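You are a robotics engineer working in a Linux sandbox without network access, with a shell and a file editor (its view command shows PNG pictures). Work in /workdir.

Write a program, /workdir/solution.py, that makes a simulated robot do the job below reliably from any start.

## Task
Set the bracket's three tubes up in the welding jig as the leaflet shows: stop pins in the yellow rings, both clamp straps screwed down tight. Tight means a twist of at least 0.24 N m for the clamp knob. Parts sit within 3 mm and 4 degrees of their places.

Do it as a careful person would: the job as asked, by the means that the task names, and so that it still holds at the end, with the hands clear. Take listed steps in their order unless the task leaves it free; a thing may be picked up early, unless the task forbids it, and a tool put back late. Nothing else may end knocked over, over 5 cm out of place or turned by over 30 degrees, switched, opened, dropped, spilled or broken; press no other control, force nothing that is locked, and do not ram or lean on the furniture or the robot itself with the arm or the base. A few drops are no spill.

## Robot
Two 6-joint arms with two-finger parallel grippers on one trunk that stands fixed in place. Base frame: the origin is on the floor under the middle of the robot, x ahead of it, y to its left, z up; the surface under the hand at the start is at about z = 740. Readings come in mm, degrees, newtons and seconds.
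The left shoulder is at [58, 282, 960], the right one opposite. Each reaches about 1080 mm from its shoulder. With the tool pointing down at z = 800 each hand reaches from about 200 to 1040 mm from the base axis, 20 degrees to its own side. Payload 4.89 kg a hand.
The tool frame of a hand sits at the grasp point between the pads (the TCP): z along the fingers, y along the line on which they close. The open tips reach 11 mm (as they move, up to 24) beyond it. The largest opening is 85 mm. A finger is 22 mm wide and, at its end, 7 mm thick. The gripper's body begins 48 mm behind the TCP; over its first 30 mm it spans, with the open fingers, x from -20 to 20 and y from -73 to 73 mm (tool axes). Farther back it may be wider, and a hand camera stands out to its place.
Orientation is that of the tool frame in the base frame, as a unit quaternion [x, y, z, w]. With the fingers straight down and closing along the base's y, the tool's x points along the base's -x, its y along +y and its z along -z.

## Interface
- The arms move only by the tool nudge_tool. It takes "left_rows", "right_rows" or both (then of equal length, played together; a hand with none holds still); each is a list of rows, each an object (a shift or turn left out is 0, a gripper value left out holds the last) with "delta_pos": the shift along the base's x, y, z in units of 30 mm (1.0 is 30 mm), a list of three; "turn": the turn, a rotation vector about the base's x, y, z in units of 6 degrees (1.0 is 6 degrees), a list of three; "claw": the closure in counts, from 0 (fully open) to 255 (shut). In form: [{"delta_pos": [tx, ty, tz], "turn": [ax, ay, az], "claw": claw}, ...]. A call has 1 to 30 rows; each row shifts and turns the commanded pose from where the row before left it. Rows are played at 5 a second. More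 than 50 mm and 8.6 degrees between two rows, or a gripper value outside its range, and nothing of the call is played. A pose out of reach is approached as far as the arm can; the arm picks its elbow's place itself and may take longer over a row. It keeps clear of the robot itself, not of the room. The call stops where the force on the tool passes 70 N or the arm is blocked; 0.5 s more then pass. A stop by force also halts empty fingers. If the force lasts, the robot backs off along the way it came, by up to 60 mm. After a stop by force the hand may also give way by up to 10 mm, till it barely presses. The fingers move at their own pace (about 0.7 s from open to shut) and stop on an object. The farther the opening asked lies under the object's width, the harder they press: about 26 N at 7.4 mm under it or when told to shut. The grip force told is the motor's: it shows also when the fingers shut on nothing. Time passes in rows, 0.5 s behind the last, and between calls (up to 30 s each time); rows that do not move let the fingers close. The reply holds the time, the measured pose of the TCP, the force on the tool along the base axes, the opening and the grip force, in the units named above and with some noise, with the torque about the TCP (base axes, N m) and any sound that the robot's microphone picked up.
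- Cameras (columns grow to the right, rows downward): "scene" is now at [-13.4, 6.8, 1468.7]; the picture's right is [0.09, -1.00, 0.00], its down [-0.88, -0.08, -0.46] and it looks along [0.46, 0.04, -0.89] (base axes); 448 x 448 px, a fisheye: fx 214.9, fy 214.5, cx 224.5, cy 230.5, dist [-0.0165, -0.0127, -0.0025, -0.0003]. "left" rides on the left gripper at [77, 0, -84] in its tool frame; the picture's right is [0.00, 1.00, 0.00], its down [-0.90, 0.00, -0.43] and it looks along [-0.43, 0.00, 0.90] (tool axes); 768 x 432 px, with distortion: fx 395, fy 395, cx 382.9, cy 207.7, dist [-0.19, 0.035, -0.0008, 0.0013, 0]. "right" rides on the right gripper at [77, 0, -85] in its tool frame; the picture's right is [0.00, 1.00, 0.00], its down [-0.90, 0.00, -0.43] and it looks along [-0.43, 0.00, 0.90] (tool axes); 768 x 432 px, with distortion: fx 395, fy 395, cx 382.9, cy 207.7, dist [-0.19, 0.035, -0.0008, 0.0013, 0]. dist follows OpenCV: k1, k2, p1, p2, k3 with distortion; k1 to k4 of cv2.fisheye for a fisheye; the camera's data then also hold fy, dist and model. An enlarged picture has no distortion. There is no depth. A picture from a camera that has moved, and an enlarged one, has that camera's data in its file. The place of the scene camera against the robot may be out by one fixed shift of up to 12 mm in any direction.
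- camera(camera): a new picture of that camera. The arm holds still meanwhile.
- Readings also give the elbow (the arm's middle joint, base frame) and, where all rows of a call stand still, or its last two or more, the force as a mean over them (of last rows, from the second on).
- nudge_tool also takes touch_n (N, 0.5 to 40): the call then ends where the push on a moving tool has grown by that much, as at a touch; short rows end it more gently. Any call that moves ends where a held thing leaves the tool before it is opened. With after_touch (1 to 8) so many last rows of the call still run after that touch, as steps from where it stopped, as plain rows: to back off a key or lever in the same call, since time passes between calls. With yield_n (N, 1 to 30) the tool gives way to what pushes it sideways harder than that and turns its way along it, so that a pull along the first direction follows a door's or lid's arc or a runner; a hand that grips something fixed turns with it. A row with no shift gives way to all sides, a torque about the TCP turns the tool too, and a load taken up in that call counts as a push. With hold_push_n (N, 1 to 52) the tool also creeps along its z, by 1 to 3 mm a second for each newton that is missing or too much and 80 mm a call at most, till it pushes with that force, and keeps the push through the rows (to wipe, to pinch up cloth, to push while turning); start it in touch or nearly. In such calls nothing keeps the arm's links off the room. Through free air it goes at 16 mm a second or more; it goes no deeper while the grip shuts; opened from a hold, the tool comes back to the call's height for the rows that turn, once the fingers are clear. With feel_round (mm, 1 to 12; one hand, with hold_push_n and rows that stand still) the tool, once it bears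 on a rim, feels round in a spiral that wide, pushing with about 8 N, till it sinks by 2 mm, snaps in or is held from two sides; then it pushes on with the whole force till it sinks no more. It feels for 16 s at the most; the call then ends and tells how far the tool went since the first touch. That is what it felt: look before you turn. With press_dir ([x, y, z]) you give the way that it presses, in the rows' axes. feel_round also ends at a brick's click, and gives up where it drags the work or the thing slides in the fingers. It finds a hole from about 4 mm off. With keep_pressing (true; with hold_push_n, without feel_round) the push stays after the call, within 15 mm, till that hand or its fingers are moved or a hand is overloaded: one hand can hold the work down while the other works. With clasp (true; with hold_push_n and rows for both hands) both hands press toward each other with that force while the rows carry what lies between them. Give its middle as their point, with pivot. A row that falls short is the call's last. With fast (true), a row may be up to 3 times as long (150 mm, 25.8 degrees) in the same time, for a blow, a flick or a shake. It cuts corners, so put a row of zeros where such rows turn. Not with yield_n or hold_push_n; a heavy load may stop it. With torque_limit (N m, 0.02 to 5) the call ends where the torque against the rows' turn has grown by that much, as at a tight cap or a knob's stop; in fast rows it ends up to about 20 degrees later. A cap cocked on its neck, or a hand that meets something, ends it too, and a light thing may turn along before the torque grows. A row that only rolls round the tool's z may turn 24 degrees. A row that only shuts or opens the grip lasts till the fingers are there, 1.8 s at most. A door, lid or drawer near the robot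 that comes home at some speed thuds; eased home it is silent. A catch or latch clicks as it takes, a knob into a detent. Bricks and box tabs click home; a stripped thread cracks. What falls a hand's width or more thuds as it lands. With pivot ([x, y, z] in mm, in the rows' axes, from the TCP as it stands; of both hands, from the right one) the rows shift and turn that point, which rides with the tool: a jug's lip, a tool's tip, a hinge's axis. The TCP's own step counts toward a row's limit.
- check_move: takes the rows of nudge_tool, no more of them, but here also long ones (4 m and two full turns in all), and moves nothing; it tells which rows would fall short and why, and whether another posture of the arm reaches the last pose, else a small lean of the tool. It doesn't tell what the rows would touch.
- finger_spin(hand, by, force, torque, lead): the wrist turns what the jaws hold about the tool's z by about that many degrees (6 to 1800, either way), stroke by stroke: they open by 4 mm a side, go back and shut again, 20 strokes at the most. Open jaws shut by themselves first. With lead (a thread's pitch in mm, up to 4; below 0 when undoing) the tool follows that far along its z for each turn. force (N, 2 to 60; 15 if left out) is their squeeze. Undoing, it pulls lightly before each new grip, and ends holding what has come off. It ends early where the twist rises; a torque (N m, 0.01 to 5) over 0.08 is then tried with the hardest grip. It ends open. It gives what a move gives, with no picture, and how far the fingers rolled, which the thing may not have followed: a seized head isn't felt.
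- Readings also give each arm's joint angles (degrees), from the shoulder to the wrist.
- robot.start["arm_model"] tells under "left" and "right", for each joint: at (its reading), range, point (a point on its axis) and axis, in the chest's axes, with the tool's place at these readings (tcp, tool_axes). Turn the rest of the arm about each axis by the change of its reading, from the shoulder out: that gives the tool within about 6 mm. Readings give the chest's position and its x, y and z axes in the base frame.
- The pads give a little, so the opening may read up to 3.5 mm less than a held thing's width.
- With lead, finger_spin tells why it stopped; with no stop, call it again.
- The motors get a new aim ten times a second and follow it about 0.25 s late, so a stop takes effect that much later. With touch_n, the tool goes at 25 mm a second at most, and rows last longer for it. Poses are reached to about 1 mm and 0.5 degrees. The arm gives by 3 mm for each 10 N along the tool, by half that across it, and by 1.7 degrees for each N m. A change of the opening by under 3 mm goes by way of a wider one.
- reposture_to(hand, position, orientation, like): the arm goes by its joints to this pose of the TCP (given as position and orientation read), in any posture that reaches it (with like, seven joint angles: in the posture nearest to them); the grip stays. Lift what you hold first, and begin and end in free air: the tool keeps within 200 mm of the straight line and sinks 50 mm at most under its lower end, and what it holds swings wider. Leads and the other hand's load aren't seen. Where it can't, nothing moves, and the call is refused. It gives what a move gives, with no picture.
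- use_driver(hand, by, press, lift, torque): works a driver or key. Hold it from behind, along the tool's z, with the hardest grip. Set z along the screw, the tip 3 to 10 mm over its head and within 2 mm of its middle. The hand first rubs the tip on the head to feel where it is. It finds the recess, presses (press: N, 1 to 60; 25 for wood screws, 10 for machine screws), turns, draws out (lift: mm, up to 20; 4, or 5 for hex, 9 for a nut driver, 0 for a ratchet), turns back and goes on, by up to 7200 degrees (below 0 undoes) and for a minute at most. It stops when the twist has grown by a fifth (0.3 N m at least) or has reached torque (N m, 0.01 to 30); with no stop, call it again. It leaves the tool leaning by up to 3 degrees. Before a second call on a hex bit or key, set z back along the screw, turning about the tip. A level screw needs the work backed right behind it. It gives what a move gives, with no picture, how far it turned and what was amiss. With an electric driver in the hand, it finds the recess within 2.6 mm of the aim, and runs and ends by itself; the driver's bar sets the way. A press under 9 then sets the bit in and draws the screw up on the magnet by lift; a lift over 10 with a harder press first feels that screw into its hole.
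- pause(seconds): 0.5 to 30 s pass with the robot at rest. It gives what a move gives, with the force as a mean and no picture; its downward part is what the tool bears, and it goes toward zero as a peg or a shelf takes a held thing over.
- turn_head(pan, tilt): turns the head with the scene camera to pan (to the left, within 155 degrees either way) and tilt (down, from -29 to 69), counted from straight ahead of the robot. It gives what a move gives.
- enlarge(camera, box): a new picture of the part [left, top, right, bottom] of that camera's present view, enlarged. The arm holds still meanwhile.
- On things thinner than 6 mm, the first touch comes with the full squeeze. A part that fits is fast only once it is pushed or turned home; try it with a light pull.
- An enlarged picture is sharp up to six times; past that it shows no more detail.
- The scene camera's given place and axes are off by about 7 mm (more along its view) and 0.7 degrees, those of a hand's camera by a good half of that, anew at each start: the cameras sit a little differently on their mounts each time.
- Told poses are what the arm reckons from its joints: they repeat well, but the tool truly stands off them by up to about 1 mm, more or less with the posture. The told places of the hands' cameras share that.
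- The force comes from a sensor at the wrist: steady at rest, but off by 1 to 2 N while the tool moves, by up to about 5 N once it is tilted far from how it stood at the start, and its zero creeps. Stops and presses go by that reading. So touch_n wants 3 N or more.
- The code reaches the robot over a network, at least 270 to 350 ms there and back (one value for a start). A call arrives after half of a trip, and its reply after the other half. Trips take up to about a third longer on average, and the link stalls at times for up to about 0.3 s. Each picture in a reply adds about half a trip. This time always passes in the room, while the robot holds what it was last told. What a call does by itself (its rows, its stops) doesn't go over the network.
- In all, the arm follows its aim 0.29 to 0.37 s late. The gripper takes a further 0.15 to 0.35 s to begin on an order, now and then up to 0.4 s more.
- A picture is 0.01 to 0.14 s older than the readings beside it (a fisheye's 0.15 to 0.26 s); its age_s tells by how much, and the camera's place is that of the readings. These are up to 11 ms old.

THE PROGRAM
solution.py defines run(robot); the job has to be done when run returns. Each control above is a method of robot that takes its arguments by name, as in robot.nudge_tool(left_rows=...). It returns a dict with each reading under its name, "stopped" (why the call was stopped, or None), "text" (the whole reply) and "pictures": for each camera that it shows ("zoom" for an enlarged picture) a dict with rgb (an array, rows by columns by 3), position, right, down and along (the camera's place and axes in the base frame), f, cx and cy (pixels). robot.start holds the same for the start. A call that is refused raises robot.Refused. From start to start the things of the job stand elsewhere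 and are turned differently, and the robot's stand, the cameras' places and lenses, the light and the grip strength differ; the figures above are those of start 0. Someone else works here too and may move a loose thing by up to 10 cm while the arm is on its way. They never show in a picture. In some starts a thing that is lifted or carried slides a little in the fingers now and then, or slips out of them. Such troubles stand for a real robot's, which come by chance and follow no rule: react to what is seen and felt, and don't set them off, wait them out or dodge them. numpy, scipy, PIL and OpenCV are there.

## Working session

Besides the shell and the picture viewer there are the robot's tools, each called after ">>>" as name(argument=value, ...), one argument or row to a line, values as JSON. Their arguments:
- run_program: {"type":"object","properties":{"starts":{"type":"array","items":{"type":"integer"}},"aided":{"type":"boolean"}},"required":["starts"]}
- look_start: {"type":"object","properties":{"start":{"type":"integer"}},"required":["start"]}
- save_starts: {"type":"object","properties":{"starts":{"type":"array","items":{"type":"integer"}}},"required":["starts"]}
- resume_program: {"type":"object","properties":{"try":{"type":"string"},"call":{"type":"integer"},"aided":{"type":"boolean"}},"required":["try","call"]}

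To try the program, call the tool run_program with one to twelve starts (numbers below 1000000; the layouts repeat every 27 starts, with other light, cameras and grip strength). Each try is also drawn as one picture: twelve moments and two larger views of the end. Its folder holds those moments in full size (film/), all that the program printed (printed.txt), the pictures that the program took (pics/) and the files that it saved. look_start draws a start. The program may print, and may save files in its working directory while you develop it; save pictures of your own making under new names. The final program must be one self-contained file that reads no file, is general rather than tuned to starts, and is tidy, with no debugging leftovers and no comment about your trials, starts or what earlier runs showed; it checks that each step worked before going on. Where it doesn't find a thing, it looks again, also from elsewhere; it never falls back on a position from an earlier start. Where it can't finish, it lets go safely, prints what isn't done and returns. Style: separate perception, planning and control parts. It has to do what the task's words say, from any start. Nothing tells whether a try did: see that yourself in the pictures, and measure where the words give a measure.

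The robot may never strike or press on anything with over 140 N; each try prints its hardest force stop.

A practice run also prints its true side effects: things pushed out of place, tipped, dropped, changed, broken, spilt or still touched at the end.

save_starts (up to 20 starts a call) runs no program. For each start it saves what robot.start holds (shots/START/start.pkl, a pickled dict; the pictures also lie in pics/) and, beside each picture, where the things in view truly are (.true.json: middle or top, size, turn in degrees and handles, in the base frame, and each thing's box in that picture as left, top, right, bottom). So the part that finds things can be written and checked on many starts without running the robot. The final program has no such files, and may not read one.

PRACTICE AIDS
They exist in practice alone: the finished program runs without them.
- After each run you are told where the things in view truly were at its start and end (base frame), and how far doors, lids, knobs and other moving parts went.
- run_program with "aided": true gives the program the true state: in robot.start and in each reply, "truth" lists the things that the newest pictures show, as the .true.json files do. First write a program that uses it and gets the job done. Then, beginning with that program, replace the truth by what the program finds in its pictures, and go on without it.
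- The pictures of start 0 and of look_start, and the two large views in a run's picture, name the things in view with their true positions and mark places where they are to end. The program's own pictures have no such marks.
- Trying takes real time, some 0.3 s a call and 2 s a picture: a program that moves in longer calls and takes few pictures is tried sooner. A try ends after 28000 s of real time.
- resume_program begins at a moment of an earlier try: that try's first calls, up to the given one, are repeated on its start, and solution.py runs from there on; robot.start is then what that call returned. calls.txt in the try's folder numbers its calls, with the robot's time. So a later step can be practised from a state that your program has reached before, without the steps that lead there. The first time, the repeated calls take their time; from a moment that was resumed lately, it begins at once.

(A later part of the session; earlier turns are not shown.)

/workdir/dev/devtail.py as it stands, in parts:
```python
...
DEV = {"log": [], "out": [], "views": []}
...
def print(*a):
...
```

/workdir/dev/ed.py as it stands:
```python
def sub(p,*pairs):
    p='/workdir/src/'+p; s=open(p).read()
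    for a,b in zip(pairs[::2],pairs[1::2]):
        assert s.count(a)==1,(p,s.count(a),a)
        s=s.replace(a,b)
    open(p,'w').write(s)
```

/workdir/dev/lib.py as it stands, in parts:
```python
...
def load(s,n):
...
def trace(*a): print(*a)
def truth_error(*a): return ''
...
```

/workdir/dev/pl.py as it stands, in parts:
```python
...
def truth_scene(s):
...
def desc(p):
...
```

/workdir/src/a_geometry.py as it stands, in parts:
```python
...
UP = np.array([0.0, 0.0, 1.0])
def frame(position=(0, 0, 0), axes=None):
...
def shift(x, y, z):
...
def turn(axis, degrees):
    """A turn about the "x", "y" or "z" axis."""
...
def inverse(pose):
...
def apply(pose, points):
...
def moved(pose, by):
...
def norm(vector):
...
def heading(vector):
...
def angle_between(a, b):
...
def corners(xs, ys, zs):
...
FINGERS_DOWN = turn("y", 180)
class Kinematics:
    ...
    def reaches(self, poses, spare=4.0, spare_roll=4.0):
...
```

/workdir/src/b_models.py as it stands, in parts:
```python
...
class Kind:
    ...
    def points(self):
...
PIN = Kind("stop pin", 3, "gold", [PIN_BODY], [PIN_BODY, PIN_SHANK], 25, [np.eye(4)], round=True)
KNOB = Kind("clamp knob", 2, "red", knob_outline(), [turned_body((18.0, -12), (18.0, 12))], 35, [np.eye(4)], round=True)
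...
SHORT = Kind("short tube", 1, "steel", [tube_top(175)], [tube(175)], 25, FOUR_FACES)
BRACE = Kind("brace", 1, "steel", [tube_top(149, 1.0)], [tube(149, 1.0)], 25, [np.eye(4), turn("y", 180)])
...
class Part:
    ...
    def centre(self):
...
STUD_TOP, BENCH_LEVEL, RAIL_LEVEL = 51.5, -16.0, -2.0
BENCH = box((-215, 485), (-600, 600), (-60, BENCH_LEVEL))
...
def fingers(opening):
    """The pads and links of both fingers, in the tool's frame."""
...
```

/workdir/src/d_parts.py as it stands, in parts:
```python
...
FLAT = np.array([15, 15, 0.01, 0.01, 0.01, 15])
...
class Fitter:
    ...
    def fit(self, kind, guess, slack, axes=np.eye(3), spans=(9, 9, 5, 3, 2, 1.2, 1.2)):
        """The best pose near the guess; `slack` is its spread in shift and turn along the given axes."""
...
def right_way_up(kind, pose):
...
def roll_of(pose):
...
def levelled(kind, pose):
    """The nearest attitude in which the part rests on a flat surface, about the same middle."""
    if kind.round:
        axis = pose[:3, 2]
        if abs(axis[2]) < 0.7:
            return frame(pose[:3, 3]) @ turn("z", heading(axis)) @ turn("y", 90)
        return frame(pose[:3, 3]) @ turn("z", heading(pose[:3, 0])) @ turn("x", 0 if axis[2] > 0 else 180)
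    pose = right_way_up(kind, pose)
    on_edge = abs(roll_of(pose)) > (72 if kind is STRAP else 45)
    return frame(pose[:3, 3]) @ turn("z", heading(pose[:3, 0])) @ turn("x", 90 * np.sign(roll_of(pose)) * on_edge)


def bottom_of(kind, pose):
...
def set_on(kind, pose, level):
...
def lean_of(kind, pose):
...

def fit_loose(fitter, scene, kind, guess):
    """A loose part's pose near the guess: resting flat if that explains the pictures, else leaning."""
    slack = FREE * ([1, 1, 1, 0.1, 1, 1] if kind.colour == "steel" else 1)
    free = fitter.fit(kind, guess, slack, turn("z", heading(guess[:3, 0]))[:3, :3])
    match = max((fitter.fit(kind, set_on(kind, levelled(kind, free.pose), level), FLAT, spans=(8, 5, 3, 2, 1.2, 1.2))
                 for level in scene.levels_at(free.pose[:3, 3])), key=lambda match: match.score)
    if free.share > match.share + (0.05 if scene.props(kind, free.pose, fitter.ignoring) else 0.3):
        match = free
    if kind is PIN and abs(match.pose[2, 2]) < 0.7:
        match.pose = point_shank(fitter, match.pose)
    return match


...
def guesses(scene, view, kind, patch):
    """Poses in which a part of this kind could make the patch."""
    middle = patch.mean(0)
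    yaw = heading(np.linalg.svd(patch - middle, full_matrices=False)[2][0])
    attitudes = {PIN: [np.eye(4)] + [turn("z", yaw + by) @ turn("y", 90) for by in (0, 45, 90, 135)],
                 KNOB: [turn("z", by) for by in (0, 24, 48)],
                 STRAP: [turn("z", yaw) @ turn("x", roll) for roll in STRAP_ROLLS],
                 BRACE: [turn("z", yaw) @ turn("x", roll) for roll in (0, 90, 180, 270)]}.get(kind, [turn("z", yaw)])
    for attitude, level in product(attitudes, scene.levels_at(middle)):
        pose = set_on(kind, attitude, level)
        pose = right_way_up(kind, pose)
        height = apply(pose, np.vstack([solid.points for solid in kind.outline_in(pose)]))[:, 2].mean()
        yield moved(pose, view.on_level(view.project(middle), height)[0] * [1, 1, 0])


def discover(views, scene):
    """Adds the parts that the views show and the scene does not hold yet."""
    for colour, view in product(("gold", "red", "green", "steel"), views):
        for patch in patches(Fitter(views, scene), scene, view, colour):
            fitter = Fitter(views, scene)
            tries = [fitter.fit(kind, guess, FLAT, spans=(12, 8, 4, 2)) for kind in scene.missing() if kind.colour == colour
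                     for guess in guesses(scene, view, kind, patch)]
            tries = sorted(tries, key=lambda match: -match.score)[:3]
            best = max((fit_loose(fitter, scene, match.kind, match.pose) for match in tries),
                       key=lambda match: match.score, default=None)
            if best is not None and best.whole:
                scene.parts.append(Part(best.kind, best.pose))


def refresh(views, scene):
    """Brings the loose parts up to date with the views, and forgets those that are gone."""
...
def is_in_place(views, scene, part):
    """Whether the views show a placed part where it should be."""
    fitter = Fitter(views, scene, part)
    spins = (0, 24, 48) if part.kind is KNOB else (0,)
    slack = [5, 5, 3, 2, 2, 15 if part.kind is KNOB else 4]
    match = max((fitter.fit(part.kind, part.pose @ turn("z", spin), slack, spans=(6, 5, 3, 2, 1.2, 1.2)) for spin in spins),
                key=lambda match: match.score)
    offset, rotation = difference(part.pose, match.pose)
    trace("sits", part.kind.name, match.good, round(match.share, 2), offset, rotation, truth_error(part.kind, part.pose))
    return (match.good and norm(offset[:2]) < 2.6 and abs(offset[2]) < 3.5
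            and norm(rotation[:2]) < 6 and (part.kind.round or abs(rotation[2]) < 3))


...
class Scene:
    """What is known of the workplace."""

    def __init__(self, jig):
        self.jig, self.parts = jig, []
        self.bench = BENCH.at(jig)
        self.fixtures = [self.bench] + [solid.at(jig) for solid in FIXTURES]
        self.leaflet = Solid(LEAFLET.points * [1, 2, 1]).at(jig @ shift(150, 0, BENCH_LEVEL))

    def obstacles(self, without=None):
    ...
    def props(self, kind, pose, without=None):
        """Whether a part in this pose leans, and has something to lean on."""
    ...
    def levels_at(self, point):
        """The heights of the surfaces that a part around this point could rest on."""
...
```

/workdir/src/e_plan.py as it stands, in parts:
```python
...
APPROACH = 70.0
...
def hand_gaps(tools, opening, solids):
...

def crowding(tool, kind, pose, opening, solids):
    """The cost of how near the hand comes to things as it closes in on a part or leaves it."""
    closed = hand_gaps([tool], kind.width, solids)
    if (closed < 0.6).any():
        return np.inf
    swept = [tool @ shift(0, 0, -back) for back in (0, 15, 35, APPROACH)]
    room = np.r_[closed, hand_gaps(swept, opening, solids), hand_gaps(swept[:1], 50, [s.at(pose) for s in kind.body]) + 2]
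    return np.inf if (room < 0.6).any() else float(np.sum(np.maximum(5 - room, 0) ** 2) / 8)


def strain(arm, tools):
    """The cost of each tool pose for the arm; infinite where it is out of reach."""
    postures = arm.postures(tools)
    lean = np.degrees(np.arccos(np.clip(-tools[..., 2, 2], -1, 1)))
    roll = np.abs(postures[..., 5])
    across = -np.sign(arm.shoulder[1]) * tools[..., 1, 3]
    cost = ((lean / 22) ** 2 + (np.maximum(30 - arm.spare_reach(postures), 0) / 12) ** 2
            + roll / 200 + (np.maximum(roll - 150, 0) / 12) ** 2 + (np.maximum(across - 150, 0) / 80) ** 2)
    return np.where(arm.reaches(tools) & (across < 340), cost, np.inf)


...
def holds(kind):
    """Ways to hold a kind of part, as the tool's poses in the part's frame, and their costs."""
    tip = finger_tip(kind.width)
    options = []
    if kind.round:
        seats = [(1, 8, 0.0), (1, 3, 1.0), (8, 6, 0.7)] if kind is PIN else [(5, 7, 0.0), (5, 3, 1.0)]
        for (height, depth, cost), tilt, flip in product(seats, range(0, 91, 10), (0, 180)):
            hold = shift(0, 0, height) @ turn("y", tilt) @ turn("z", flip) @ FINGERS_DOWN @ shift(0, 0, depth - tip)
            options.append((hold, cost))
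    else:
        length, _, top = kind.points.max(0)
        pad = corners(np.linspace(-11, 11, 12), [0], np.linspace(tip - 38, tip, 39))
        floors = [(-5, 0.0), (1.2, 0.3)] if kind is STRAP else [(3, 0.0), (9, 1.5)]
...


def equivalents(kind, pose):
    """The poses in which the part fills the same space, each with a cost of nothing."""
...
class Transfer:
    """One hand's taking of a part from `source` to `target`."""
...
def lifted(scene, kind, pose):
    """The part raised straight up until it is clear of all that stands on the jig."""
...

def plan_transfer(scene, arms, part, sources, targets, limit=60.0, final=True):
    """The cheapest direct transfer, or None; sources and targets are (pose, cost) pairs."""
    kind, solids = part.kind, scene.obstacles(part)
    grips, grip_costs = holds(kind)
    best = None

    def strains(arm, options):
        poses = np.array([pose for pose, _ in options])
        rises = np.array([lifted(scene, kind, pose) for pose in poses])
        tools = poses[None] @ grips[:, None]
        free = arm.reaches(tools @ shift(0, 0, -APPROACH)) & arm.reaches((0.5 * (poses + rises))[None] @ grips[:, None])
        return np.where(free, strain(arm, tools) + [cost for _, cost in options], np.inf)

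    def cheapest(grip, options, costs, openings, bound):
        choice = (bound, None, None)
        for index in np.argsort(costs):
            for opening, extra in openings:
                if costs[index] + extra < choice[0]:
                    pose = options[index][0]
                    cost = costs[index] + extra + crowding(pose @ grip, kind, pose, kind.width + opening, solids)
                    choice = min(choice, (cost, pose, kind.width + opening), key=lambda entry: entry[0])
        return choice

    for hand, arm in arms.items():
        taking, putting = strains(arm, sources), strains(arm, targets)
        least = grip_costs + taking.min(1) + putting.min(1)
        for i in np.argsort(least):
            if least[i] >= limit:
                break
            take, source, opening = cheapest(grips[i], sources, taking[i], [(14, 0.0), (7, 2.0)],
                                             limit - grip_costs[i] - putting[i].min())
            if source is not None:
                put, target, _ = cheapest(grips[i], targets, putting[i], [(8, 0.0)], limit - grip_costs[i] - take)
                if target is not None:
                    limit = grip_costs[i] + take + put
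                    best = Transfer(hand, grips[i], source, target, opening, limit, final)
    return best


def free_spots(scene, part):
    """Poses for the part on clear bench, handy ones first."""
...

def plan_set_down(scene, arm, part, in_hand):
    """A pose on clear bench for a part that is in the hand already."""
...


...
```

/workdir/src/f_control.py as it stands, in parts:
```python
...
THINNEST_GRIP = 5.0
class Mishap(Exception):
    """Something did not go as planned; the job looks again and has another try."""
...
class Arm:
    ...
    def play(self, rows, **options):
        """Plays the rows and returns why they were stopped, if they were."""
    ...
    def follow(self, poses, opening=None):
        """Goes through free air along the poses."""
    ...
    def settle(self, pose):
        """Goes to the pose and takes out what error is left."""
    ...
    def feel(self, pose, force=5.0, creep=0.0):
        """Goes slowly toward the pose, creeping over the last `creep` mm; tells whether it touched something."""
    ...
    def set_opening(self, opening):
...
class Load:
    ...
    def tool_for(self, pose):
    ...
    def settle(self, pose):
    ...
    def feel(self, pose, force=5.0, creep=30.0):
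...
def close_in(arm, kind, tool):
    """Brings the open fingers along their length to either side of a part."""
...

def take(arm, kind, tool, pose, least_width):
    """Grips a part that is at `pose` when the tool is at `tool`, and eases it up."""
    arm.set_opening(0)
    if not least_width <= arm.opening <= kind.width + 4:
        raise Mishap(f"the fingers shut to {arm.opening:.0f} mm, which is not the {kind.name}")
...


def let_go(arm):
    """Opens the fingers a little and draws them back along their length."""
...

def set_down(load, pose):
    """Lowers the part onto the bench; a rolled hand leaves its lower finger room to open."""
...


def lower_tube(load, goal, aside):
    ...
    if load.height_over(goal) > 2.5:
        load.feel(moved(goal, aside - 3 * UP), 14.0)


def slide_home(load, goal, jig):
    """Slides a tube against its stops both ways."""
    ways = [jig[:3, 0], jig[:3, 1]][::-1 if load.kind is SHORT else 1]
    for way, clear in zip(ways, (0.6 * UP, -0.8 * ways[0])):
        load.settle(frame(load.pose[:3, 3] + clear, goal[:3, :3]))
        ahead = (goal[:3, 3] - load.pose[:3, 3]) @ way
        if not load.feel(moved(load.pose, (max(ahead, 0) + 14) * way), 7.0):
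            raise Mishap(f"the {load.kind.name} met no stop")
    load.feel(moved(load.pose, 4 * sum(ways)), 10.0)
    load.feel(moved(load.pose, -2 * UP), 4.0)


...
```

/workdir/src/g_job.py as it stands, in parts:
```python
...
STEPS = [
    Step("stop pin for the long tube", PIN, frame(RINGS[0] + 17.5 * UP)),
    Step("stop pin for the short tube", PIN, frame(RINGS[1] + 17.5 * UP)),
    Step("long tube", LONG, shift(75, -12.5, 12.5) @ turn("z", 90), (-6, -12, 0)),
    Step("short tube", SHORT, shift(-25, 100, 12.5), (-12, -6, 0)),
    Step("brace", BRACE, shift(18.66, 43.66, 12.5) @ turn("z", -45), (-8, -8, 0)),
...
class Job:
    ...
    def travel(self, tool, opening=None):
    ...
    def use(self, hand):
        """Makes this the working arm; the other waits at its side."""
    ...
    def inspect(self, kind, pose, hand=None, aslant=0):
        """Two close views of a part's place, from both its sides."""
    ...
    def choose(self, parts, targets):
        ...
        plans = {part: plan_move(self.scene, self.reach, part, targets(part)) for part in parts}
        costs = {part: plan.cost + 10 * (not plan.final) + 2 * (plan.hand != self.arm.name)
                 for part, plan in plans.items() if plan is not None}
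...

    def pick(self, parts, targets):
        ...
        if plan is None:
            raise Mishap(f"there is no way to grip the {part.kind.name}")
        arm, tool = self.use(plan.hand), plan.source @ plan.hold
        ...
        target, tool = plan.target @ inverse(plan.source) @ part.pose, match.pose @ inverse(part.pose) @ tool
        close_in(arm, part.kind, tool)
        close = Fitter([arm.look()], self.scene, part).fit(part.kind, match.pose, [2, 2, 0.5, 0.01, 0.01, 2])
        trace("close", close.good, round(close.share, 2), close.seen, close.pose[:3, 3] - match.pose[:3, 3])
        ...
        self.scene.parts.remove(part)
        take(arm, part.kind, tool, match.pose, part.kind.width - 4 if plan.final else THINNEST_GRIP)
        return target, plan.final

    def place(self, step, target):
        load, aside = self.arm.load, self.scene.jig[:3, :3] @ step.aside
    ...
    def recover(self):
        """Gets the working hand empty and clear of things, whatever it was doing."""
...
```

```bash
cd /workdir && cat > /tmp/e2.py <<'EOF'
exec(open('dev/ed.py').read())
s=open('src/e_plan.py').read()
a=s.index('def crowding('); b=s.index('def strain(')
s=s[:a]+'''def crowding(tool, width, opening, solids, own):
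    """The cost of how near the hand comes to things as it closes in on a part or leaves it; the bench comes first."""
    closed = hand_gaps([tool], width, solids[1:])
    if (closed < 0.6).any():
        return np.inf
    swept = [tool @ shift(0, 0, -back) for back in (0, 8, 18, 35, APPROACH)]
    room = np.r_[closed, hand_gaps(swept, opening, solids[1:] + own)]
    floor = np.r_[hand_gaps([tool], width, solids[:1]), hand_gaps([tool], opening, solids[:1])]
    if (np.r_[room, floor] < 0.6).any():
        return np.inf
    return float(np.sum(np.maximum(5 - np.r_[room, floor], 0) ** 2) / 8 + 2 * np.sum(np.maximum(2.5 - room, 0) ** 2))


'''+s[b:]
a=s.index('def plan_transfer('); b=s.index('def plan_set_down(')
s=s[:a]+'''def plan_transfer(scene, arms, part, sources, targets, limit=60.0, final=True):
    """The cheapest direct transfer, or None; sources and targets are (pose, cost) pairs."""
    kind, solids, own = part.kind, scene.obstacles(part), part.solids()
    grips, grip_costs = holds(kind)
    openings = [(14, 0.0), (7, 2.0)] + [(24, 2.0), (36, 3.0)] * (kind.round and not final)
    best = None

    def strains(arm, options):
        poses = np.array([pose for pose, _ in options])
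        rises = np.array([lifted(scene, kind, pose) for pose in poses])
        tools = poses[None] @ grips[:, None]
        free = arm.reaches(tools @ shift(0, 0, -APPROACH)) & arm.reaches((0.5 * (poses + rises))[None] @ grips[:, None])
        repeats = sum(np.linalg.norm(finger_places(tools)[..., 0, :] - place, axis=-1) < 6 for place in scene.tried)
        return np.where(free, strain(arm, tools) + [cost for _, cost in options] + 6 * repeats, np.inf)

    def cheapest(grip, options, costs, openings, bound, own=None):
        choice = (bound, None, None)
        for index in np.argsort(costs):
            for opening, extra in openings:
                if costs[index] + extra < choice[0]:
                    pose = options[index][0]
                    cost = crowding(pose @ grip, kind.width, kind.width + opening, solids, own or Part(kind, pose).solids())
                    choice = min(choice, (costs[index] + extra + cost, pose, kind.width + opening), key=lambda entry: entry[0])
        return choice

    for hand, arm in arms.items() if sources and targets else ():
        taking, putting = strains(arm, sources), strains(arm, targets)
        least = grip_costs + taking.min(1) + putting.min(1)
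        for i in np.argsort(least):
            if least[i] >= limit:
                break
            take, source, opening = cheapest(grips[i], sources, taking[i], openings, limit - grip_costs[i] - putting[i].min(), own)
            if source is not None:
                put, target, _ = cheapest(grips[i], targets, putting[i], [(8, 0.0)], limit - grip_costs[i] - take)
                if target is not None:
                    limit = grip_costs[i] + take + put
                    best = Transfer(hand, grips[i], source, target, opening, limit, final)
    return best


def room_around(scene, part, pose):
    """How far each point on the part, in this pose, is from all else; the bench's edge counts too."""
    skin = apply(pose, part.kind.skin)
    local = apply(inverse(scene.jig), skin)[:, :2]
    near = [solid for solid in scene.obstacles(part)[1:] if (solid.high > skin.min(0) - 30).all() and (solid.low < skin.max(0) + 30).all()]
    return np.min([*(local - BENCH.low[:2]).T + 10, *(BENCH.high[:2] - local).T, *(solid.distance(skin) for solid in near)], 0)


def free_spots(scene, part):
    """Poses for the part on clear bench, handy ones first; a round part that is upside down is laid on its side."""
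    kind, attitude = part.kind, frame(axes=levelled(part.kind, part.pose)[:3, :3])
    rest = set_on(kind, turn("y", 90) if kind.round and attitude[2, 2] < 0.7 else attitude, scene.jig[2, 3] + BENCH_LEVEL)
    places = apply(scene.jig, corners(np.arange(-170, 140, 30), np.arange(-480, 481, 30), [0])) * [1, 1, 0]
    order = np.linalg.norm(places[:, :2] - part.centre[:2], axis=1) + 2 * np.maximum(places[:, 0] - 800, 0)
    for place in places[np.argsort(order)]:
        poses = [moved(turn("z", yaw) @ rest, place) for yaw in ((0,) if kind.round and rest[2, 2] > 0.7 else range(0, 360, 45))]
        poses = [pose for pose in poses if room_around(scene, part, pose).min() > 28]
        if poses:
            yield poses


def spare_places(scene, part):
    """Targets for a part that only has to get out of the way."""
    return [option for spot in islice(free_spots(scene, part), 0, 24, 4) for pose in spot for option in equivalents(part.kind, pose)]


def loose_fits(part):
    """Poses into which the shutting fingers would level or swivel the part; such a grip will do for the way to clear bench."""
    kind = part.kind
    rest = set_on(kind, levelled(kind, part.pose), bottom_of(kind, part.pose))
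    poses = [rest] if lean_of(kind, part.pose) > 5 else []
    if kind.round and abs(rest[2, 2]) < 0.7:
        middle = apply(rest, (kind.points.min(0) + kind.points.max(0)) / 2)
        poses += [frame(middle) @ turn("z", swivel) @ frame(axes=rest[:3, :3]) for swivel in (-60, -30, 30, 60, 90)]
    return [(twin, 4.0) for pose in poses for twin, _ in equivalents(kind, pose)]


def plan_tipping(scene, arms, part):
    """A transfer that takes a bar by its upper edge and leans it over on clear bench, so that it falls flat."""
    kind, pose = part.kind, right_way_up(part.kind, part.pose)
    source = shift(*pose[:2, 3], bottom_of(kind, pose) + 21.5) @ turn("z", heading(pose[:3, 0]))
    lean = turn("x", -55 * np.sign(roll_of(pose)))
    targets = [(shift(*rest[:2, 3], scene.jig[2, 3] + BENCH_LEVEL + 32) @ turn("z", heading(rest[:3, 0])) @ lean, 0.0)
               for spot in islice(free_spots(scene, part), 0, 40, 4) for rest in spot]
    return plan_transfer(scene, arms, part, [(source, 0.0)], targets, final=False)


def plan_move(scene, arms, part, targets):
    """The next transfer that brings a part to one of the targets, by way of clear bench if need be."""
    kind, sources = part.kind, equivalents(part.kind, part.pose)
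    direct = plan_transfer(scene, arms, part, sources, targets)
    if direct is not None and direct.cost < 22:
        return direct
    if not kind.round and abs(roll_of(right_way_up(kind, part.pose))) > 22:
        return plan_tipping(scene, arms, part) or direct
    sources += loose_fits(part)
    escape = plan_transfer(scene, arms, part, sources, spare_places(scene, part), final=False)
    for spot in islice(free_spots(scene, part), 0, 24, 4) if escape is not None else ():
        onward = [(pose, plan_transfer(scene, arms, part, equivalents(kind, pose), targets, 25)) for pose in spot]
        stops = [(twin, plan.cost) for pose, plan in onward if plan is not None for twin, _ in equivalents(kind, pose)]
        first = plan_transfer(scene, arms, part, sources, stops, 80.0 if direct is None else direct.cost - 10, final=False)
        if first is not None:
            return first
    return direct or escape


@dataclass
class Push:
    """Shut fingers that come down at `tool` and shove a part over the bench `by` a shift."""
    hand: str
    tool: np.ndarray
    by: np.ndarray


def pushing_tools(part, way):
    """Tool poses with the shut fingers just behind a part that is to go this way."""
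    level = max(bottom_of(part.kind, part.pose) + 2.5, apply(part.pose, part.kind.points)[:, 2].max() - 11)
    for yaw, tilt in product((0, 90, 180, 270), range(-60, 61, 10)):
        tool = turn("z", heading(way) + yaw) @ turn("y", tilt) @ FINGERS_DOWN
        tips = apply(tool, np.vstack([pad.points for pad in fingers(0)[:2]]))
        tool = moved(tool, [*part.centre[:2], level] - tips[tips[:, 2] < tips[:, 2].min() + 0.1].mean(0))
        while (hand_gaps([tool], 0, part.solids()) < 4).any():
            tool = moved(tool, -3 * way)
        yield tool


def plan_push(scene, arms, part):
    """A push that brings a part which no grip can get at nearer, or out from between other things."""
    def awkwardness(by):
        distance = min(norm((part.centre + by - arm.shoulder)[:2]) for arm in arms.values())
        return 10 * (room_around(scene, part, moved(part.pose, by)) < 20).mean() + max(distance - 820, 0) / 20 + norm(by) / 100

    along = heading(part.pose[:3, 2 if part.kind.round and abs(part.pose[2, 2]) < 0.7 else 0])
    shifts = [length * turn("z", along + way)[:3, 0] for way in (0, 90, 180, 270) for length in (40, 80, 120, 160)]
    least, shares = min(room_around(scene, part, part.pose).min(), 6) - 1.5, np.linspace(0, 1, 17)
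    for by in sorted(shifts, key=awkwardness):
        if all(room_around(scene, part, moved(part.pose, share * by)).min() > least for share in shares):
            paths = [np.array([moved(tool, 50 * UP), moved(tool, 20 * UP), *(moved(tool, share * by) for share in shares)])
                     for tool in pushing_tools(part, by / norm(by))]
            options = [(strain(arm, path).max(), hand, path) for hand, arm in arms.items() for path in paths]
            for cost, hand, path in sorted(options, key=lambda option: option[0]):
                if np.isfinite(cost) and (hand_gaps(path, 0, scene.obstacles(part)) > 2).all():
                    return Push(hand, path[2], by)
    return None


'''+s[b:]
open('src/e_plan.py','w').write(s)
sub('e_plan.py','''def crowding(''','''def finger_places(tools):
    """About where the two fingertips are for each tool pose."""
    return np.stack([tools[..., :3, :] @ [0, side, 20, 1] for side in (20, -20)], -2)


def crowding(''',
'''        seats = [(1, 8, 0.0), (1, 3, 1.0), (8, 6, 0.7)] if kind is PIN else [(5, 7, 0.0), (5, 3, 1.0)]
        for (height, depth, cost), tilt, flip in product(seats, range(0, 91, 10), (0, 180)):''',
'''        seats = [(1, 8, 0.0), (1, 3, 1.0), (8, 6, 0.7)] if kind is PIN else [(5, 7, 0.0), (5, 3, 1.0), (-1, 5, 3.0)]
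        for (height, depth, cost), tilt, flip in product(seats, [*range(0, 91, 10), 125, 135, 145], (0, 180)):''')
sub('d_parts.py','''        self.jig, self.parts = jig, []
''','''        self.jig, self.parts, self.tried = jig, [], []
''','''    """What is known of the workplace."""''','''    """What is known of the workplace, and the places where the fingers have had a try already."""''',
'''and abs(offset[2]) < 3.5
''','''and -6 < offset[2] < 3.5
''')
sub('f_control.py',
'''def take(arm, kind, tool, pose, least_width):
    """Grips a part that is at `pose` when the tool is at `tool`, and eases it up."""
    arm.set_opening(0)
    if not least_width <= arm.opening <= kind.width + 4:''',
'''def take(arm, kind, tool, pose, squarely):
    """Grips a part that is at `pose` when the tool is at `tool`, and eases it up."""
    least_width, most_width = (kind.width - 4, kind.width + 4) if squarely else (THINNEST_GRIP, arm.opening - 3)
    arm.set_opening(0)
    if not least_width <= arm.opening <= most_width:''',
'''def set_down(load, pose):''','''def shove(arm, tool, by):
    """Brings the shut fingers down behind a part and pushes it along."""
    arm.settle(moved(tool, 50 * UP))
    if arm.feel(tool, 4.0):
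        raise Mishap("the fingers came down on something")
    arm.feel(moved(tool, by), 15.0)
    arm.feel(moved(arm.pose, -4 * by / norm(by) + 4 * UP), 15.0)
    arm.follow([moved(arm.pose, 50 * UP)])


def set_down(load, pose):''',
'''        load.feel(moved(goal, aside - 3 * UP), 14.0)''','''        load.feel(moved(goal, aside - 15 * UP), 14.0)''',
'''    """Slides a tube against its stops both ways."""
    ways = [jig[:3, 0], jig[:3, 1]][::-1 if load.kind is SHORT else 1]
    for way, clear in zip(ways, (0.6 * UP, -0.8 * ways[0])):
        load.settle(frame(load.pose[:3, 3] + clear, goal[:3, :3]))
        ahead = (goal[:3, 3] - load.pose[:3, 3]) @ way
        if not load.feel(moved(load.pose, (max(ahead, 0) + 14) * way), 7.0):
            raise Mishap(f"the {load.kind.name} met no stop")
    load.feel(moved(load.pose, 4 * sum(ways)), 10.0)
    load.feel''','''    """Slides a tube against its stops both ways; once more, a little higher, if it ends short of them."""
    ways = [jig[:3, 0], jig[:3, 1]][::-1 if load.kind is SHORT else 1]
    for lift in (0.6, 1.2):
        for way, clear in zip(ways, (lift * UP - 0.8 * ways[1], -0.8 * ways[0])):
            load.settle(frame(load.pose[:3, 3] + clear, goal[:3, :3]))
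            ahead = (goal[:3, 3] - load.pose[:3, 3]) @ way
            if not load.feel(moved(load.pose, (max(ahead, 0) + 14) * way), 7.0):
                raise Mishap(f"the {load.kind.name} met no stop")
        load.feel(moved(load.pose, 7 * sum(ways)), 10.0)
        if max((goal[:3, 3] - load.pose[:3, 3]) @ way for way in ways) < 2:
            break
    load.feel''')
sub('g_job.py','''            raise Mishap(f"there is no way to grip the {part.kind.name}")''','''            self.push(part)
            raise Mishap(f"the {part.kind.name} could not be gripped where it lay")''',
'''        close_in(arm, part.kind, tool)
''','''        self.scene.tried += list(finger_places(tool))
        close_in(arm, part.kind, tool)
''',
'''part.kind.width - 4 if plan.final else THINNEST_GRIP)''','''plan.final)''',
'''    def place(self, step, target):''','''    def push(self, part):
        push = plan_push(self.scene, self.reach, part)
        if push is not None:
            trace("push", part.kind.name, part.centre, push.hand, push.by, "tilt", round(angle_between(push.tool[:3, 2], -UP)))
            arm = self.use(push.hand)
            self.travel(moved(push.tool, 50 * UP), 0)
            shove(arm, push.tool, push.by)
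            part.pose = moved(part.pose, push.by)

    def place(self, step, target):''')
EOF
python /tmp/e2.py && cat > dev/mc2.py <<'EOF'
"""re-plan the bad cases of mc.py"""
exec(open('/workdir/dev/pl.py').read().split("if __name__")[0])
for s,si,ki,P in pickle.load(open(f'dev/bad{sys.argv[1]}.pkl','rb')):
    sc=truth_scene(s)
    for st in STEPS[:si+1]:
        c=[q for q in sc.parts if q.kind is st.kind and not q.placed]
        if not c: continue
        q=min(c,key=lambda q:norm(q.centre[:2]-(700,0)))
        if st is STEPS[si]: q.pose=P
        else: q.pose=sc.jig@st.place; q.placed=True
    t0=time.time(); out=[]
    for it in range(4):
        p=plan_move(sc,arms,q,st.targets(sc.jig))
        if p is None:
            p=plan_push(sc,arms,q)
            if p is None: out.append('FAIL'); break
            out.append(f'push {p.hand[0]} {p.by[:2].round()} t{angle_between(p.tool[:3,2],-UP):.0f}'); q.pose=moved(q.pose,p.by)
        else:
            out.append(desc(p)+f' o{p.opening}'); q.pose=set_on(q.kind,levelled(q.kind,p.target@inverse(p.source)@q.pose),740)
            if p.final: break
    print(s,q.kind.name,P[:3,3].round(),'r',round(min(norm(P[:2,3]-a.shoulder[:2]) for a in arms.values())),out,f'{time.time()-t0:.0f}s',flush=True)
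EOF
(timeout 560 python dev/mc2.py 1 > /tmp/mc1.txt 2>&1 &  timeout 560 python dev/mc2.py 2 > /tmp/mc2.txt 2>&1; wait); cat /tmp/mc1.txt /tmp/mc2.txt
```

```text
0 stop pin [ 702. -244.  752.] r 666 ['r* c19 t0/0 o61', 'r c11 t40/50 o39'] 11s
0 stop pin [1073. -385.  752.] r 1014 ['r* c24 t30/30 o61', 'r* c13 t0/0 o39', 'r c12 t50/40 o39'] 18s
0 stop pin [1075. -410.  752.] r 1015 ['r* c26 t35/35 o61', 'r* c13 t0/0 o39', 'r c12 t50/40 o39'] 17s
1 stop pin [1042. -513.  752.] r 986 ['r* c24 t18/10 o61', 'r* c14 t0/0 o39', 'r c12 t50/40 o39'] 19s
1 clamp strap [ 723. -229.  744.] r 690 ['push r [-40.  -0.] t0', 'r c5 t0/0 o39'] 9s
2 stop pin [1001. -168.  752.] r 974 ['r* c17 t35/35 o39', 'r c10 t40/50 o39'] 7s
3 stop pin [1095. -404.  752.] r 1035 ['r* c28 t30/30 o61', 'r c13 t50/40 o39'] 12s
3 stop pin [1002. -357.  752.] r 945 ['r* c20 t35/35 o39', 'r c13 t50/40 o39'] 7s
4 stop pin [ 903. -222.  752.] r 866 ['r* c18 t0/0 o61', 'r c11 t40/50 o39'] 10s
5 stop pin [1047. -206.  752.] r 1010 ['r* c19 t35/35 o39', 'r c11 t30/60 o39'] 6s
5 stop pin [1083. -186.  752.] r 1049 ['r* c34 t45/45 o49', 'r c12 t50/40 o39'] 12s
5 stop pin [1172. -240.  752.] r 1126 ['FAIL'] 3s
5 stop pin [1136. -220.  772.] r 1095 ['FAIL'] 2s
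6 stop pin [963. -75. 752.] r 966 ['r* c27 t15/0 o61', 'r c14 t40/50 o39'] 17s
7 stop pin [1005.  -55.  752.] r 1013 ['r* c23 t30/30 o61', 'r c11 t40/50 o39'] 12s
12 clamp strap [743. -75. 744.] r 766 ['FAIL'] 4s
13 stop pin [1089. -265.  752.] r 1040 ['r* c27 t35/35 o61', 'r* c13 t0/0 o39', 'r c12 t50/40 o39'] 17s
14 stop pin [ 994. -173.  752.] r 966 ['r* c31 t35/35 o61', 'r* c13 t0/0 o39', 'r c12 t50/40 o39'] 34s
14 clamp strap [ 754. -124.  744.] r 755 ['push r [-40.   5.] t0', 'r c5 t10/10 o39'] 5s
16 stop pin [1014.  -41.  752.] r 1026 ['r* c25 t30/30 o61', 'r c12 t40/50 o39'] 17s
16 short tube [1068.  465.  752.] r 1009 ['push l [-119.  -19.] t40', 'l c2 t0/0 o39'] 1s
16 short tube [1005.  383.  752.] r 946 ['push l [-80.   4.] t20', 'l c2 t0/0 o39'] 1s
16 short tube [1049.  448.  752.] r 990 ['push l [-119.  -11.] t30', 'l c2 t0/0 o39'] 1s
16 short tube [1006.  567.  752.] r 958 ['push l [-160.    9.] t20', 'l c2 t0/0 o39'] 1s
16 short tube [1039.  455.  752.] r 980 ['push l [-80.   4.] t30', 'l c2 t0/0 o39'] 1s
20 stop pin [975. -37. 752.] r 992 ['l* c24 t35/35 o39', 'r c11 t40/50 o39'] 9s
20 stop pin [1000.  -83.  752.] r 998 ['r* c24 t35/35 o49', 'l c10 t40/50 o39'] 10s
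20 clamp strap [ 739. -177.  744.] r 721 ['FAIL'] 10s
21 stop pin [1028. -329.  752.] r 972 ['r* c19 t35/35 o39', 'r c12 t50/40 o39'] 7s
21 clamp strap [ 731. -177.  744.] r 714 ['push r [-40.   1.] t0', 'r c9 t0/0 o32'] 11s
22 stop pin [993. -75. 752.] r 995 ['r* c19 t35/35 o39', 'r c11 t40/50 o39'] 11s
22 clamp strap [ 728. -123.  744.] r 731 ['push l [-40.   0.] t10', 'r c6 t0/0 o39'] 4s
22 clamp strap [ 719. -121.  744.] r 724 ['push r [-40.   4.] t0', 'r c5 t0/0 o39'] 4s
23 stop pin [1076.  -31.  772.] r 1088 ['FAIL'] 1s
23 stop pin [1036.  -42.  752.] r 1047 ['r* c30 t35/35 o49', 'l c12 t40/50 o39'] 6s
24 stop pin [ 789. -221.  752.] r 755 ['r* c19 t0/0 o61', 'r c12 t50/40 o39'] 10s
25 stop pin [ 870. -284.  752.] r 821 ['r* c19 t0/0 o49', 'r c12 t50/40 o39'] 10s
25 stop pin [ 846. -186.  752.] r 820 ['r* c20 t15/0 o49', 'l c12 t30/60 o39'] 19s
26 stop pin [1045. -273.  752.] r 996 ['r* c24 t20/20 o61', 'r c15 t30/60 o39'] 7s
26 clamp strap [ 763. -120.  744.] r 764 ['push r [-40.  -1.] t0', 'r c5 t10/10 o39'] 3s
26 clamp knob [1032.  -38.  752.] r 1045 ['FAIL'] 2s
```

```bash
cd /workdir && cat > /tmp/e3.py <<'EOF'
exec(open('dev/ed.py').read())
sub('d_parts.py',
'''        axis = pose[:3, 2]
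        if abs(axis[2]) < 0.7:
            return frame(pose[:3, 3]) @ turn("z", heading(axis)) @ turn("y", 90)
        return frame(pose[:3, 3]) @ turn("z", heading(pose[:3, 0])) @ turn("x", 0 if axis[2] > 0 else 180)
''',
'''        bearing, tilt = heading(pose[:3, 2]), angle_between(pose[:3, 2], UP)
        righting = turn("z", bearing) @ turn("y", 90 * round(tilt / 90) - tilt) @ turn("z", -bearing)
        return frame(pose[:3, 3], righting[:3, :3] @ pose[:3, :3])
''',
'''    match = max((fitter.fit(kind, set_on(kind, levelled(kind, free.pose), level), FLAT, spans=(8, 5, 3, 2, 1.2, 1.2))
                 for level in scene.levels_at(free.pose[:3, 3])), key=lambda match: match.score)
    if free.share > match.share + (0.05 if scene.props(kind, free.pose, fitter.ignoring) else 0.3):
        match = free
''',
'''    rest, levels = levelled(kind, free.pose), scene.levels_at(free.pose[:3, 3])
    rests = [set_on(kind, rest, level) for level in levels]
    if kind.round and abs(rest[2, 2]) > 0.7:
        rests += [set_on(kind, rest @ turn("x", 180), level) for level in levels]
    match = max((fitter.fit(kind, rest, FLAT, spans=(8, 5, 3, 2, 1.2, 1.2)) for rest in rests), key=merit)
    if free.share > match.share + (0.05 if scene.props(kind, free.pose, fitter.ignoring) else 0.3):
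        match = free
''',
'''def fit_loose(''','''def merit(match):
    """A match's score; that a round part stands on its head takes more evidence."""
    return match.score - 0.25 * match.seen.sum() * (match.kind.round and match.pose[2, 2] < -0.7)


def fit_loose(''',
'''                 KNOB: [turn("z", by) for by in (0, 24, 48)],''',
'''                 KNOB: [turn("z", by) for by in (0, 24, 48)]
                 + [turn("z", yaw + by) @ turn("y", 90) @ turn("z", 18) for by in range(0, 360, 45)],''',
'''                       key=lambda match: match.score, default=None)''','''                       key=merit, default=None)''')
EOF
python /tmp/e3.py && python dev/p1.py && cat > dev/exp5.py <<'EOF'


# ---- experiment: parts are upset on purpose first, then the job is done
def upset(job, kind, attitude, hold_tilt=None, drop=0.0):
    scene = job.scene
    part = min((p for p in scene.parts if p.kind is kind and p not in DEV.setdefault("upset", [])), key=lambda p: p.centre[0])
    rest = set_on(kind, attitude, scene.jig[2, 3] + BENCH_LEVEL + drop)
    def targets(p):
        out = []
        for spot in islice(free_spots(scene, p), 0, 60, 6):
            for pose in spot:
                for yaw in ((0,) if len(spot) > 1 else range(0, 360, 30)):
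                    P = moved(turn("z", yaw + heading(pose[:3, 0])) @ rest, pose[:3, 3] * [1, 1, 0])
                    out += [(P @ turn("z", s), 0.0) for s in (range(0, 360, 30) if kind.round else (0,))]
        return out
    refresh(job.inspect(kind, part.pose), scene)
    plan = plan_transfer(scene, job.reach, part, equivalents(kind, part.pose), targets(part), 90)
    if plan is None: print("cannot upset", kind.name); return
    arm, tool = job.use(plan.hand), plan.source @ plan.hold
    job.travel(tool @ shift(0, 0, -APPROACH), plan.opening); close_in(arm, kind, tool); scene.parts.remove(part)
    take(arm, kind, tool, plan.source, True)
    job.travel(arm.load.tool_for(lifted(scene, kind, plan.target)))
    arm.load.feel(plan.target); arm.load = None; arm.set_opening(55); arm.play([{}] * 5); let_go(arm)
    part = Part(kind, set_on(kind, levelled(kind, plan.target), scene.jig[2, 3] + BENCH_LEVEL))
    V = job.inspect(kind, part.pose); refresh(V, scene)
    near = [p for p in scene.parts if p.kind is kind and norm(p.centre - part.centre) < 80]; DEV["upset"] += near
    print("upset", kind.name, plan.target[:3, 3], plan.target[:3, 2].round(2), "seen", [(p.centre, p.pose[:3, 2].round(2), truth_error(kind, p.pose)) for p in near])
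_bearings = Job.get_bearings
def get_bearings(job):
    if DEV.get("staged"): return True
    _bearings(job); DEV["staged"] = True
    for args in STAGE:
        try: upset(job, *args)
        except Mishap as m: print("staging:", m); job.recover()
    return True
Job.get_bearings = get_bearings
STAGE = [(KNOB, turn("y", 90)), (KNOB, turn("y", 145), None, 8), (PIN, turn("y", 150), None, 2), (BRACE, turn("x", 62), None, 10)]
EOF
python dev/build.py dev/exp5.py
```

```text
0 leaflet (array([174.,  18., -16.]), -5.08658536837407) 0.4
  time 3.1 missing []
    p pin [ 0.8 -0.6  0.5] dyaw -0.0 lean 0/0
    p pin [1.  0.  0.5] dyaw -0.0 lean 90/90
    p pin [ 1.  -0.6  0.5] dyaw -0.0 lean 0/0
     knob [1.5 0.3 0.5] dyaw -0.4 lean 0/0
     knob [0.9 0.  0.5] dyaw -1.0 lean 0/0
    strap [ 1.5 -0.6  0.5] dyaw 0.3 lean 0/0
    strap [0.9 0.2 0.5] dyaw 0.2 lean 0/0
     tube [ 1.9 -1.   0.5] dyaw 0.2 lean 0/0
     tube [1.  1.  0.5] dyaw 0.4 lean 0/0
    brace [ 1.2 -0.4  0.5] dyaw -0.1 lean 0/0
4 leaflet (array([ 236., -117.,  -16.]), -10.051519662985648) 0.4
  time 2.4 missing []
    p pin [ 0.7 -0.3  0.1] dyaw -0.0 lean 0/0
    p pin [-0.  -0.   0.1] dyaw -0.0 lean 0/0
    p pin [ 0.3 -0.5  0.1] dyaw -0.0 lean 0/0
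     knob [0.1 0.5 0.1] dyaw 0.3 lean 0/0
     knob [ 0.4 -0.6  0.1] dyaw 0.1 lean 0/0
    strap [ 0.7 -0.3 -6.4] dyaw 0.1 lean 0/36
    strap [ 0.  -0.4  0.1] dyaw -0.3 lean 0/0
    brace [ 0.6 -0.8  0.1] dyaw -0.0 lean 0/0
     tube [-0.4  0.3  0.1] dyaw 0.2 lean 0/0
     tube [-0.3  0.4  0.1] dyaw -0.1 lean 0/0
6 leaflet (array([182.,  99., -16.]), 6.029512181227283) 0.4
  time 2.7 missing []
    p pin [-0.5  0.4  0.3] dyaw 0.0 lean 0/0
    p pin [0.1 0.5 0.8] dyaw 0.0 lean 90/90
    p pin [-0.4  0.8  0.3] dyaw 0.0 lean 0/0
     knob [0.1 0.4 0.3] dyaw 0.4 lean 0/0
     knob [0.1 0.6 0.3] dyaw 0.4 lean 0/0
    strap [-0.2  0.8  0. ] dyaw 0.2 lean 34/11
    strap [0.2 0.5 0.3] dyaw -0.4 lean 0/0
     tube [-0.2 -0.7  0.3] dyaw -0.3 lean 0/0
     tube [ 1.  -0.   0.3] dyaw 0.2 lean 0/0
    brace [-0.4  0.8  0.3] dyaw 0.5 lean 0/0
10 leaflet (array([242., -45., -16.]), -5.886487139429283) 0.4
  time 3.3 missing []
    p pin [-0.9  0.8  1. ] dyaw -0.0 lean 0/0
    p pin [-0.1  0.3  1. ] dyaw 0.0 lean 0/0
    p pin [-0.6 -0.2  1. ] dyaw -0.0 lean 0/0
     knob [-0. -0.  1.] dyaw 0.6 lean 0/0
     knob [-1.2  0.3  1. ] dyaw -0.5 lean 0/0
    strap [ 0.6 -0.4 -2.1] dyaw 0.0 lean 43/44
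    strap [-1.  0.  1.] dyaw 0.1 lean 0/0
     tube [-2.7 -1.6  1. ] dyaw -0.3 lean 0/0
    brace [-1.9 -0.8  1. ] dyaw 0.2 lean 0/0
     tube [-2.2 -1.9  1. ] dyaw -0.5 lean 0/0
14 leaflet (array([208.,  96., -16.]), 16.05338982968562) 0.4
  time 2.6 missing []
    p pin [1.3 0.3 1. ] dyaw -0.0 lean 90/90
    p pin [1.3 1.  1. ] dyaw 0.0 lean 0/0
    p pin [1.1 0.8 1. ] dyaw 0.0 lean 0/0
     knob [1.6 0.6 1. ] dyaw 0.7 lean 0/0
     knob [1.3 0.6 1. ] dyaw 0.3 lean 0/0
    strap [0.8 0.6 1. ] dyaw 0.2 lean 0/0
    strap [1.4 0.4 1. ] dyaw -0.5 lean 0/0
     tube [ 0.3 -1.2  1. ] dyaw 0.2 lean 0/0
    brace [ 0.4 -2.   1. ] dyaw 0.7 lean 0/0
     tube [ 1.1 -0.4  1. ] dyaw -0.3 lean 0/0
24 leaflet (array([228.,  18., -16.]), 10.849431834788476) 0.4
  time 2.6 missing []
    p pin [-0.3 -0.8  0.1] dyaw -0.0 lean 0/0
    p pin [-1.1 -0.5  0.1] dyaw 0.0 lean 0/0
    p pin [-1.4 -2.1  0.1] dyaw 0.0 lean 0/0
     knob [-0.8 -1.8  0.1] dyaw -0.7 lean 0/0
     knob [-0.7 -2.8  0.1] dyaw -0.8 lean 0/0
    strap [-1.2 -1.2 -1. ] dyaw -0.3 lean 40/39
    strap [-0.6 -1.4  0.1] dyaw -0.4 lean 0/0
     tube [-1.3 -4.8  0.1] dyaw -0.6 lean 0/0
    brace [-1.9 -0.6  0.1] dyaw 0.2 lean 0/0
     tube [-1.3 -0.9  0.1] dyaw 0.6 lean 0/0
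2067 lines
```

```bash
cd /workdir && sed -i 's/    for args in STAGE:/    for args in STAGE if job.scene.jig[1, 3] < 75 else ():/' dev/exp5.py && python dev/build.py dev/exp5.py
```

```text
2067 lines
```

>>> run_program(
  starts=[1,2,16],
  aided=true,
)

```text
start 1: the program ran to its end; ended at 1236 s after 330 calls; force stops 0; side effects: none; picture: runs/022_start1/film.png
truly, at the start (base frame, mm): long leg tube middle [721.0, 145.0, 752.0], turned -5.0 degrees; short leg tube middle [939.0, 241.0, 752.0], turned 115.0 degrees; mitred brace middle [770.0, 368.0, 752.0], turned -166.0 degrees; stop pin middle [850.0, -249.0, 764.0], turned 18.0 degrees; stop pin middle [952.0, -203.0, 764.0], turned -112.0 degrees; stop pin middle [1020.0, -452.0, 764.0], turned -172.0 degrees; clamp strap middle [757.0, -278.0, 758.0], turned -9.0 degrees; clamp strap middle [764.0, -338.0, 758.0], turned 0.0 degrees; clamp knob middle [669.0, -89.0, 752.0], turned -129.0 degrees; clamp knob middle [645.0, -341.0, 752.0], turned 98.0 degrees
truly, at the end (base frame, mm): long leg tube middle [888.0, -63.0, 768.0], turned 90.0 degrees; short leg tube middle [788.0, 50.0, 768.0], turned 180.0 degrees; mitred brace middle [831.0, -7.0, 768.0], turned -45.0 degrees; stop pin middle [754.0, -306.0, 759.0], turned 57.0 degrees; stop pin middle [913.0, -125.0, 766.0], turned -102.0 degrees; stop pin middle [763.0, 75.0, 766.0], turned -122.0 degrees; clamp strap middle [764.0, -273.0, 758.0], turned -18.0 degrees; clamp strap middle [764.0, -339.0, 758.0], turned -1.0 degrees; clamp knob middle [669.0, -89.0, 752.0], turned -129.0 degrees; clamp knob middle [700.0, -506.0, 757.0], turned 67.0 degrees
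upset clamp knob [ 701.5 -500.5  757.6] [-0.9  0.4  0. ] seen [(array([ 699.7, -505.7,  757.5]), array([-0.9,  0.4, -0. ]), 'TRUE-this [ 0.3 -0.3 -0.5] yaw 0 tilt 90')]
cannot upset clamp knob
staging: the right arm did not get where it should (it fell short)
Trouble: the right arm did not get where it should (it fell short).
Trouble: the stop pin could not be gripped where it lay.
Trouble: the stop pin could not be gripped where it lay.
Trouble: the stop pin could not be gripped where it lay.
Trouble: the stop pin could not be gripped where it lay.
Trouble: the stop pin could not be gripped where it lay.
Trouble: the stop pin could not be gripped where it lay.
Trouble: the stop pin could not be gripped where it lay.
Trouble: the stop pin could not be gripped where it lay.
Trouble: the stop pin could not be gripped where it lay.
Trouble: the stop pin could not be gripped where it lay.
Trouble: the stop pin could not be gripped where it lay.
Trouble: the stop pin could not be gripped where it lay.
Not done: stop pin for the brace, strap on the long tube, strap on the short tube, knob on the long tube's strap, knob on the short tube's strap.

start 2: the program ran to its end; ended at 292 s after 122 calls; force stops 0; side effects: none; picture: runs/022_start2/film.png
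truly, at the start (base frame, mm): long leg tube middle [745.0, 228.0, 752.0], turned 171.0 degrees; short leg tube middle [836.0, 324.0, 752.0], turned 24.0 degrees; mitred brace middle [743.0, 468.0, 752.0], turned 30.0 degrees; stop pin middle [1004.0, -224.0, 764.0], turned 132.0 degrees; stop pin middle [637.0, -282.0, 764.0], turned 36.0 degrees; stop pin middle [810.0, -375.0, 764.0], turned 40.0 degrees; clamp strap middle [758.0, -235.0, 758.0], turned 0.0 degrees; clamp strap middle [760.0, -294.0, 758.0], turned -10.0 degrees; clamp knob middle [654.0, -362.0, 752.0], turned 3.0 degrees; clamp knob middle [638.0, -88.0, 752.0], turned 100.0 degrees
truly, at the end (base frame, mm): long leg tube middle [745.0, 228.0, 752.0], turned 171.0 degrees; short leg tube middle [836.0, 324.0, 752.0], turned 24.0 degrees; mitred brace middle [743.0, 468.0, 752.0], turned 30.0 degrees; stop pin middle [1004.0, -224.0, 764.0], turned 132.0 degrees; stop pin middle [672.0, -267.0, 752.0], turned -87.0 degrees; stop pin middle [810.0, -375.0, 764.0], turned 40.0 degrees; clamp strap middle [758.0, -235.0, 758.0], turned 0.0 degrees; clamp strap middle [760.0, -294.0, 758.0], turned -10.0 degrees; clamp knob middle [654.0, -362.0, 752.0], turned 3.0 degrees; clamp knob middle [674.0, -475.0, 757.0], turned 70.0 degrees
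upset clamp knob [ 673.3 -479.8  757.9] [-0.9  0.3  0. ] seen [(array([ 673.5, -473.9,  757.9]), array([-0.9,  0.3, -0. ]), 'TRUE-this [ 0.5 -1.1 -0.9] yaw 0 tilt 90')]
staging: the right arm did not get where it should (it fell short)
staging: the right arm did not get where it should (it fell short)
Trouble: the right arm did not get where it should (it fell short).
Trouble: the right arm did not get where it should (it fell short).
Trouble: the right arm did not get where it should (it fell short).
Trouble: the right arm did not get where it should (it fell short).
Trouble: the right arm did not get where it should (it fell short).
Trouble: the right arm did not get where it should (it fell short).
Trouble: the right arm did not get where it should (it fell short).
Trouble: the right arm did not get where it should (it fell short).
Trouble: the right arm did not get where it should (it fell short).
Trouble: the right arm did not get where it should (it fell short).
Trouble: the right arm did not get where it should (it fell short).
Trouble: the right arm did not get where it should (it fell short).
Trouble: the right arm did not get where it should (it fell short).
Trouble: the right arm did not get where it should (it fell short).
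Trouble: the right arm did not get where it should (it fell short).
Trouble: the right arm did not get where it should (it fell short).
Trouble: the right arm did not get where it should (it fell short).
Trouble: the right arm did not get where it should (it fell short).
Trouble: the right arm did not get where it should (it fell short).
Trouble: the right arm did not get where it should (it fell short).
Trouble: the right arm did not get where it should (it fell short).
Trouble: the right arm did not get where it should (it fell short).
Trouble: the right arm did not get where it should (it fell short).
Trouble: the right arm did not get where it should (it fell short).
Not done: stop pin for the long tube, stop pin for the short tube, long tube, short tube, brace, stop pin for the brace, strap on the long tube, strap on the short tube, knob on the long tube's strap, knob on the short tube's strap.

start 16: the program ran to its end; ended at 1176 s after 439 calls; force stops 0; side effects: none; picture: runs/022_start16/film.png
truly, at the start (base frame, mm): long leg tube middle [818.0, 309.0, 752.0], turned -171.0 degrees; short leg tube middle [978.0, 478.0, 752.0], turned -91.0 degrees; mitred brace middle [829.0, 422.0, 752.0], turned 1.0 degrees; stop pin middle [982.0, 19.0, 764.0], turned 16.0 degrees; stop pin middle [714.0, -289.0, 764.0], turned -117.0 degrees; stop pin middle [644.0, -166.0, 764.0], turned 56.0 degrees; clamp strap middle [703.0, -91.0, 744.0], turned -10.0 degrees; clamp strap middle [758.0, -195.0, 758.0], turned 0.0 degrees; clamp knob middle [612.0, -57.0, 752.0], turned -123.0 degrees; clamp knob middle [845.0, -104.0, 752.0], turned 91.0 degrees
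truly, at the end (base frame, mm): long leg tube middle [888.0, 87.0, 768.0], turned 90.0 degrees; short leg tube middle [788.0, 200.0, 768.0], turned 180.0 degrees; mitred brace middle [831.0, 143.0, 768.0], turned -45.0 degrees; stop pin middle [763.0, 225.0, 766.0], turned 25.0 degrees; stop pin middle [813.0, 125.0, 766.0], turned -77.0 degrees; stop pin middle [913.0, 25.0, 766.0], turned 75.0 degrees; clamp strap middle [728.0, 162.0, 785.0], turned 90.0 degrees; clamp strap middle [850.0, -7.0, 785.0], turned 0.0 degrees; clamp knob middle [728.0, 162.0, 801.0], turned -147.0 degrees; clamp knob middle [851.0, -7.0, 801.0], turned 56.0 degrees
Trouble: the long tube has been moved.
Trouble: the long tube is no longer where it was.
The bracket is set up and both knobs are tight.
```

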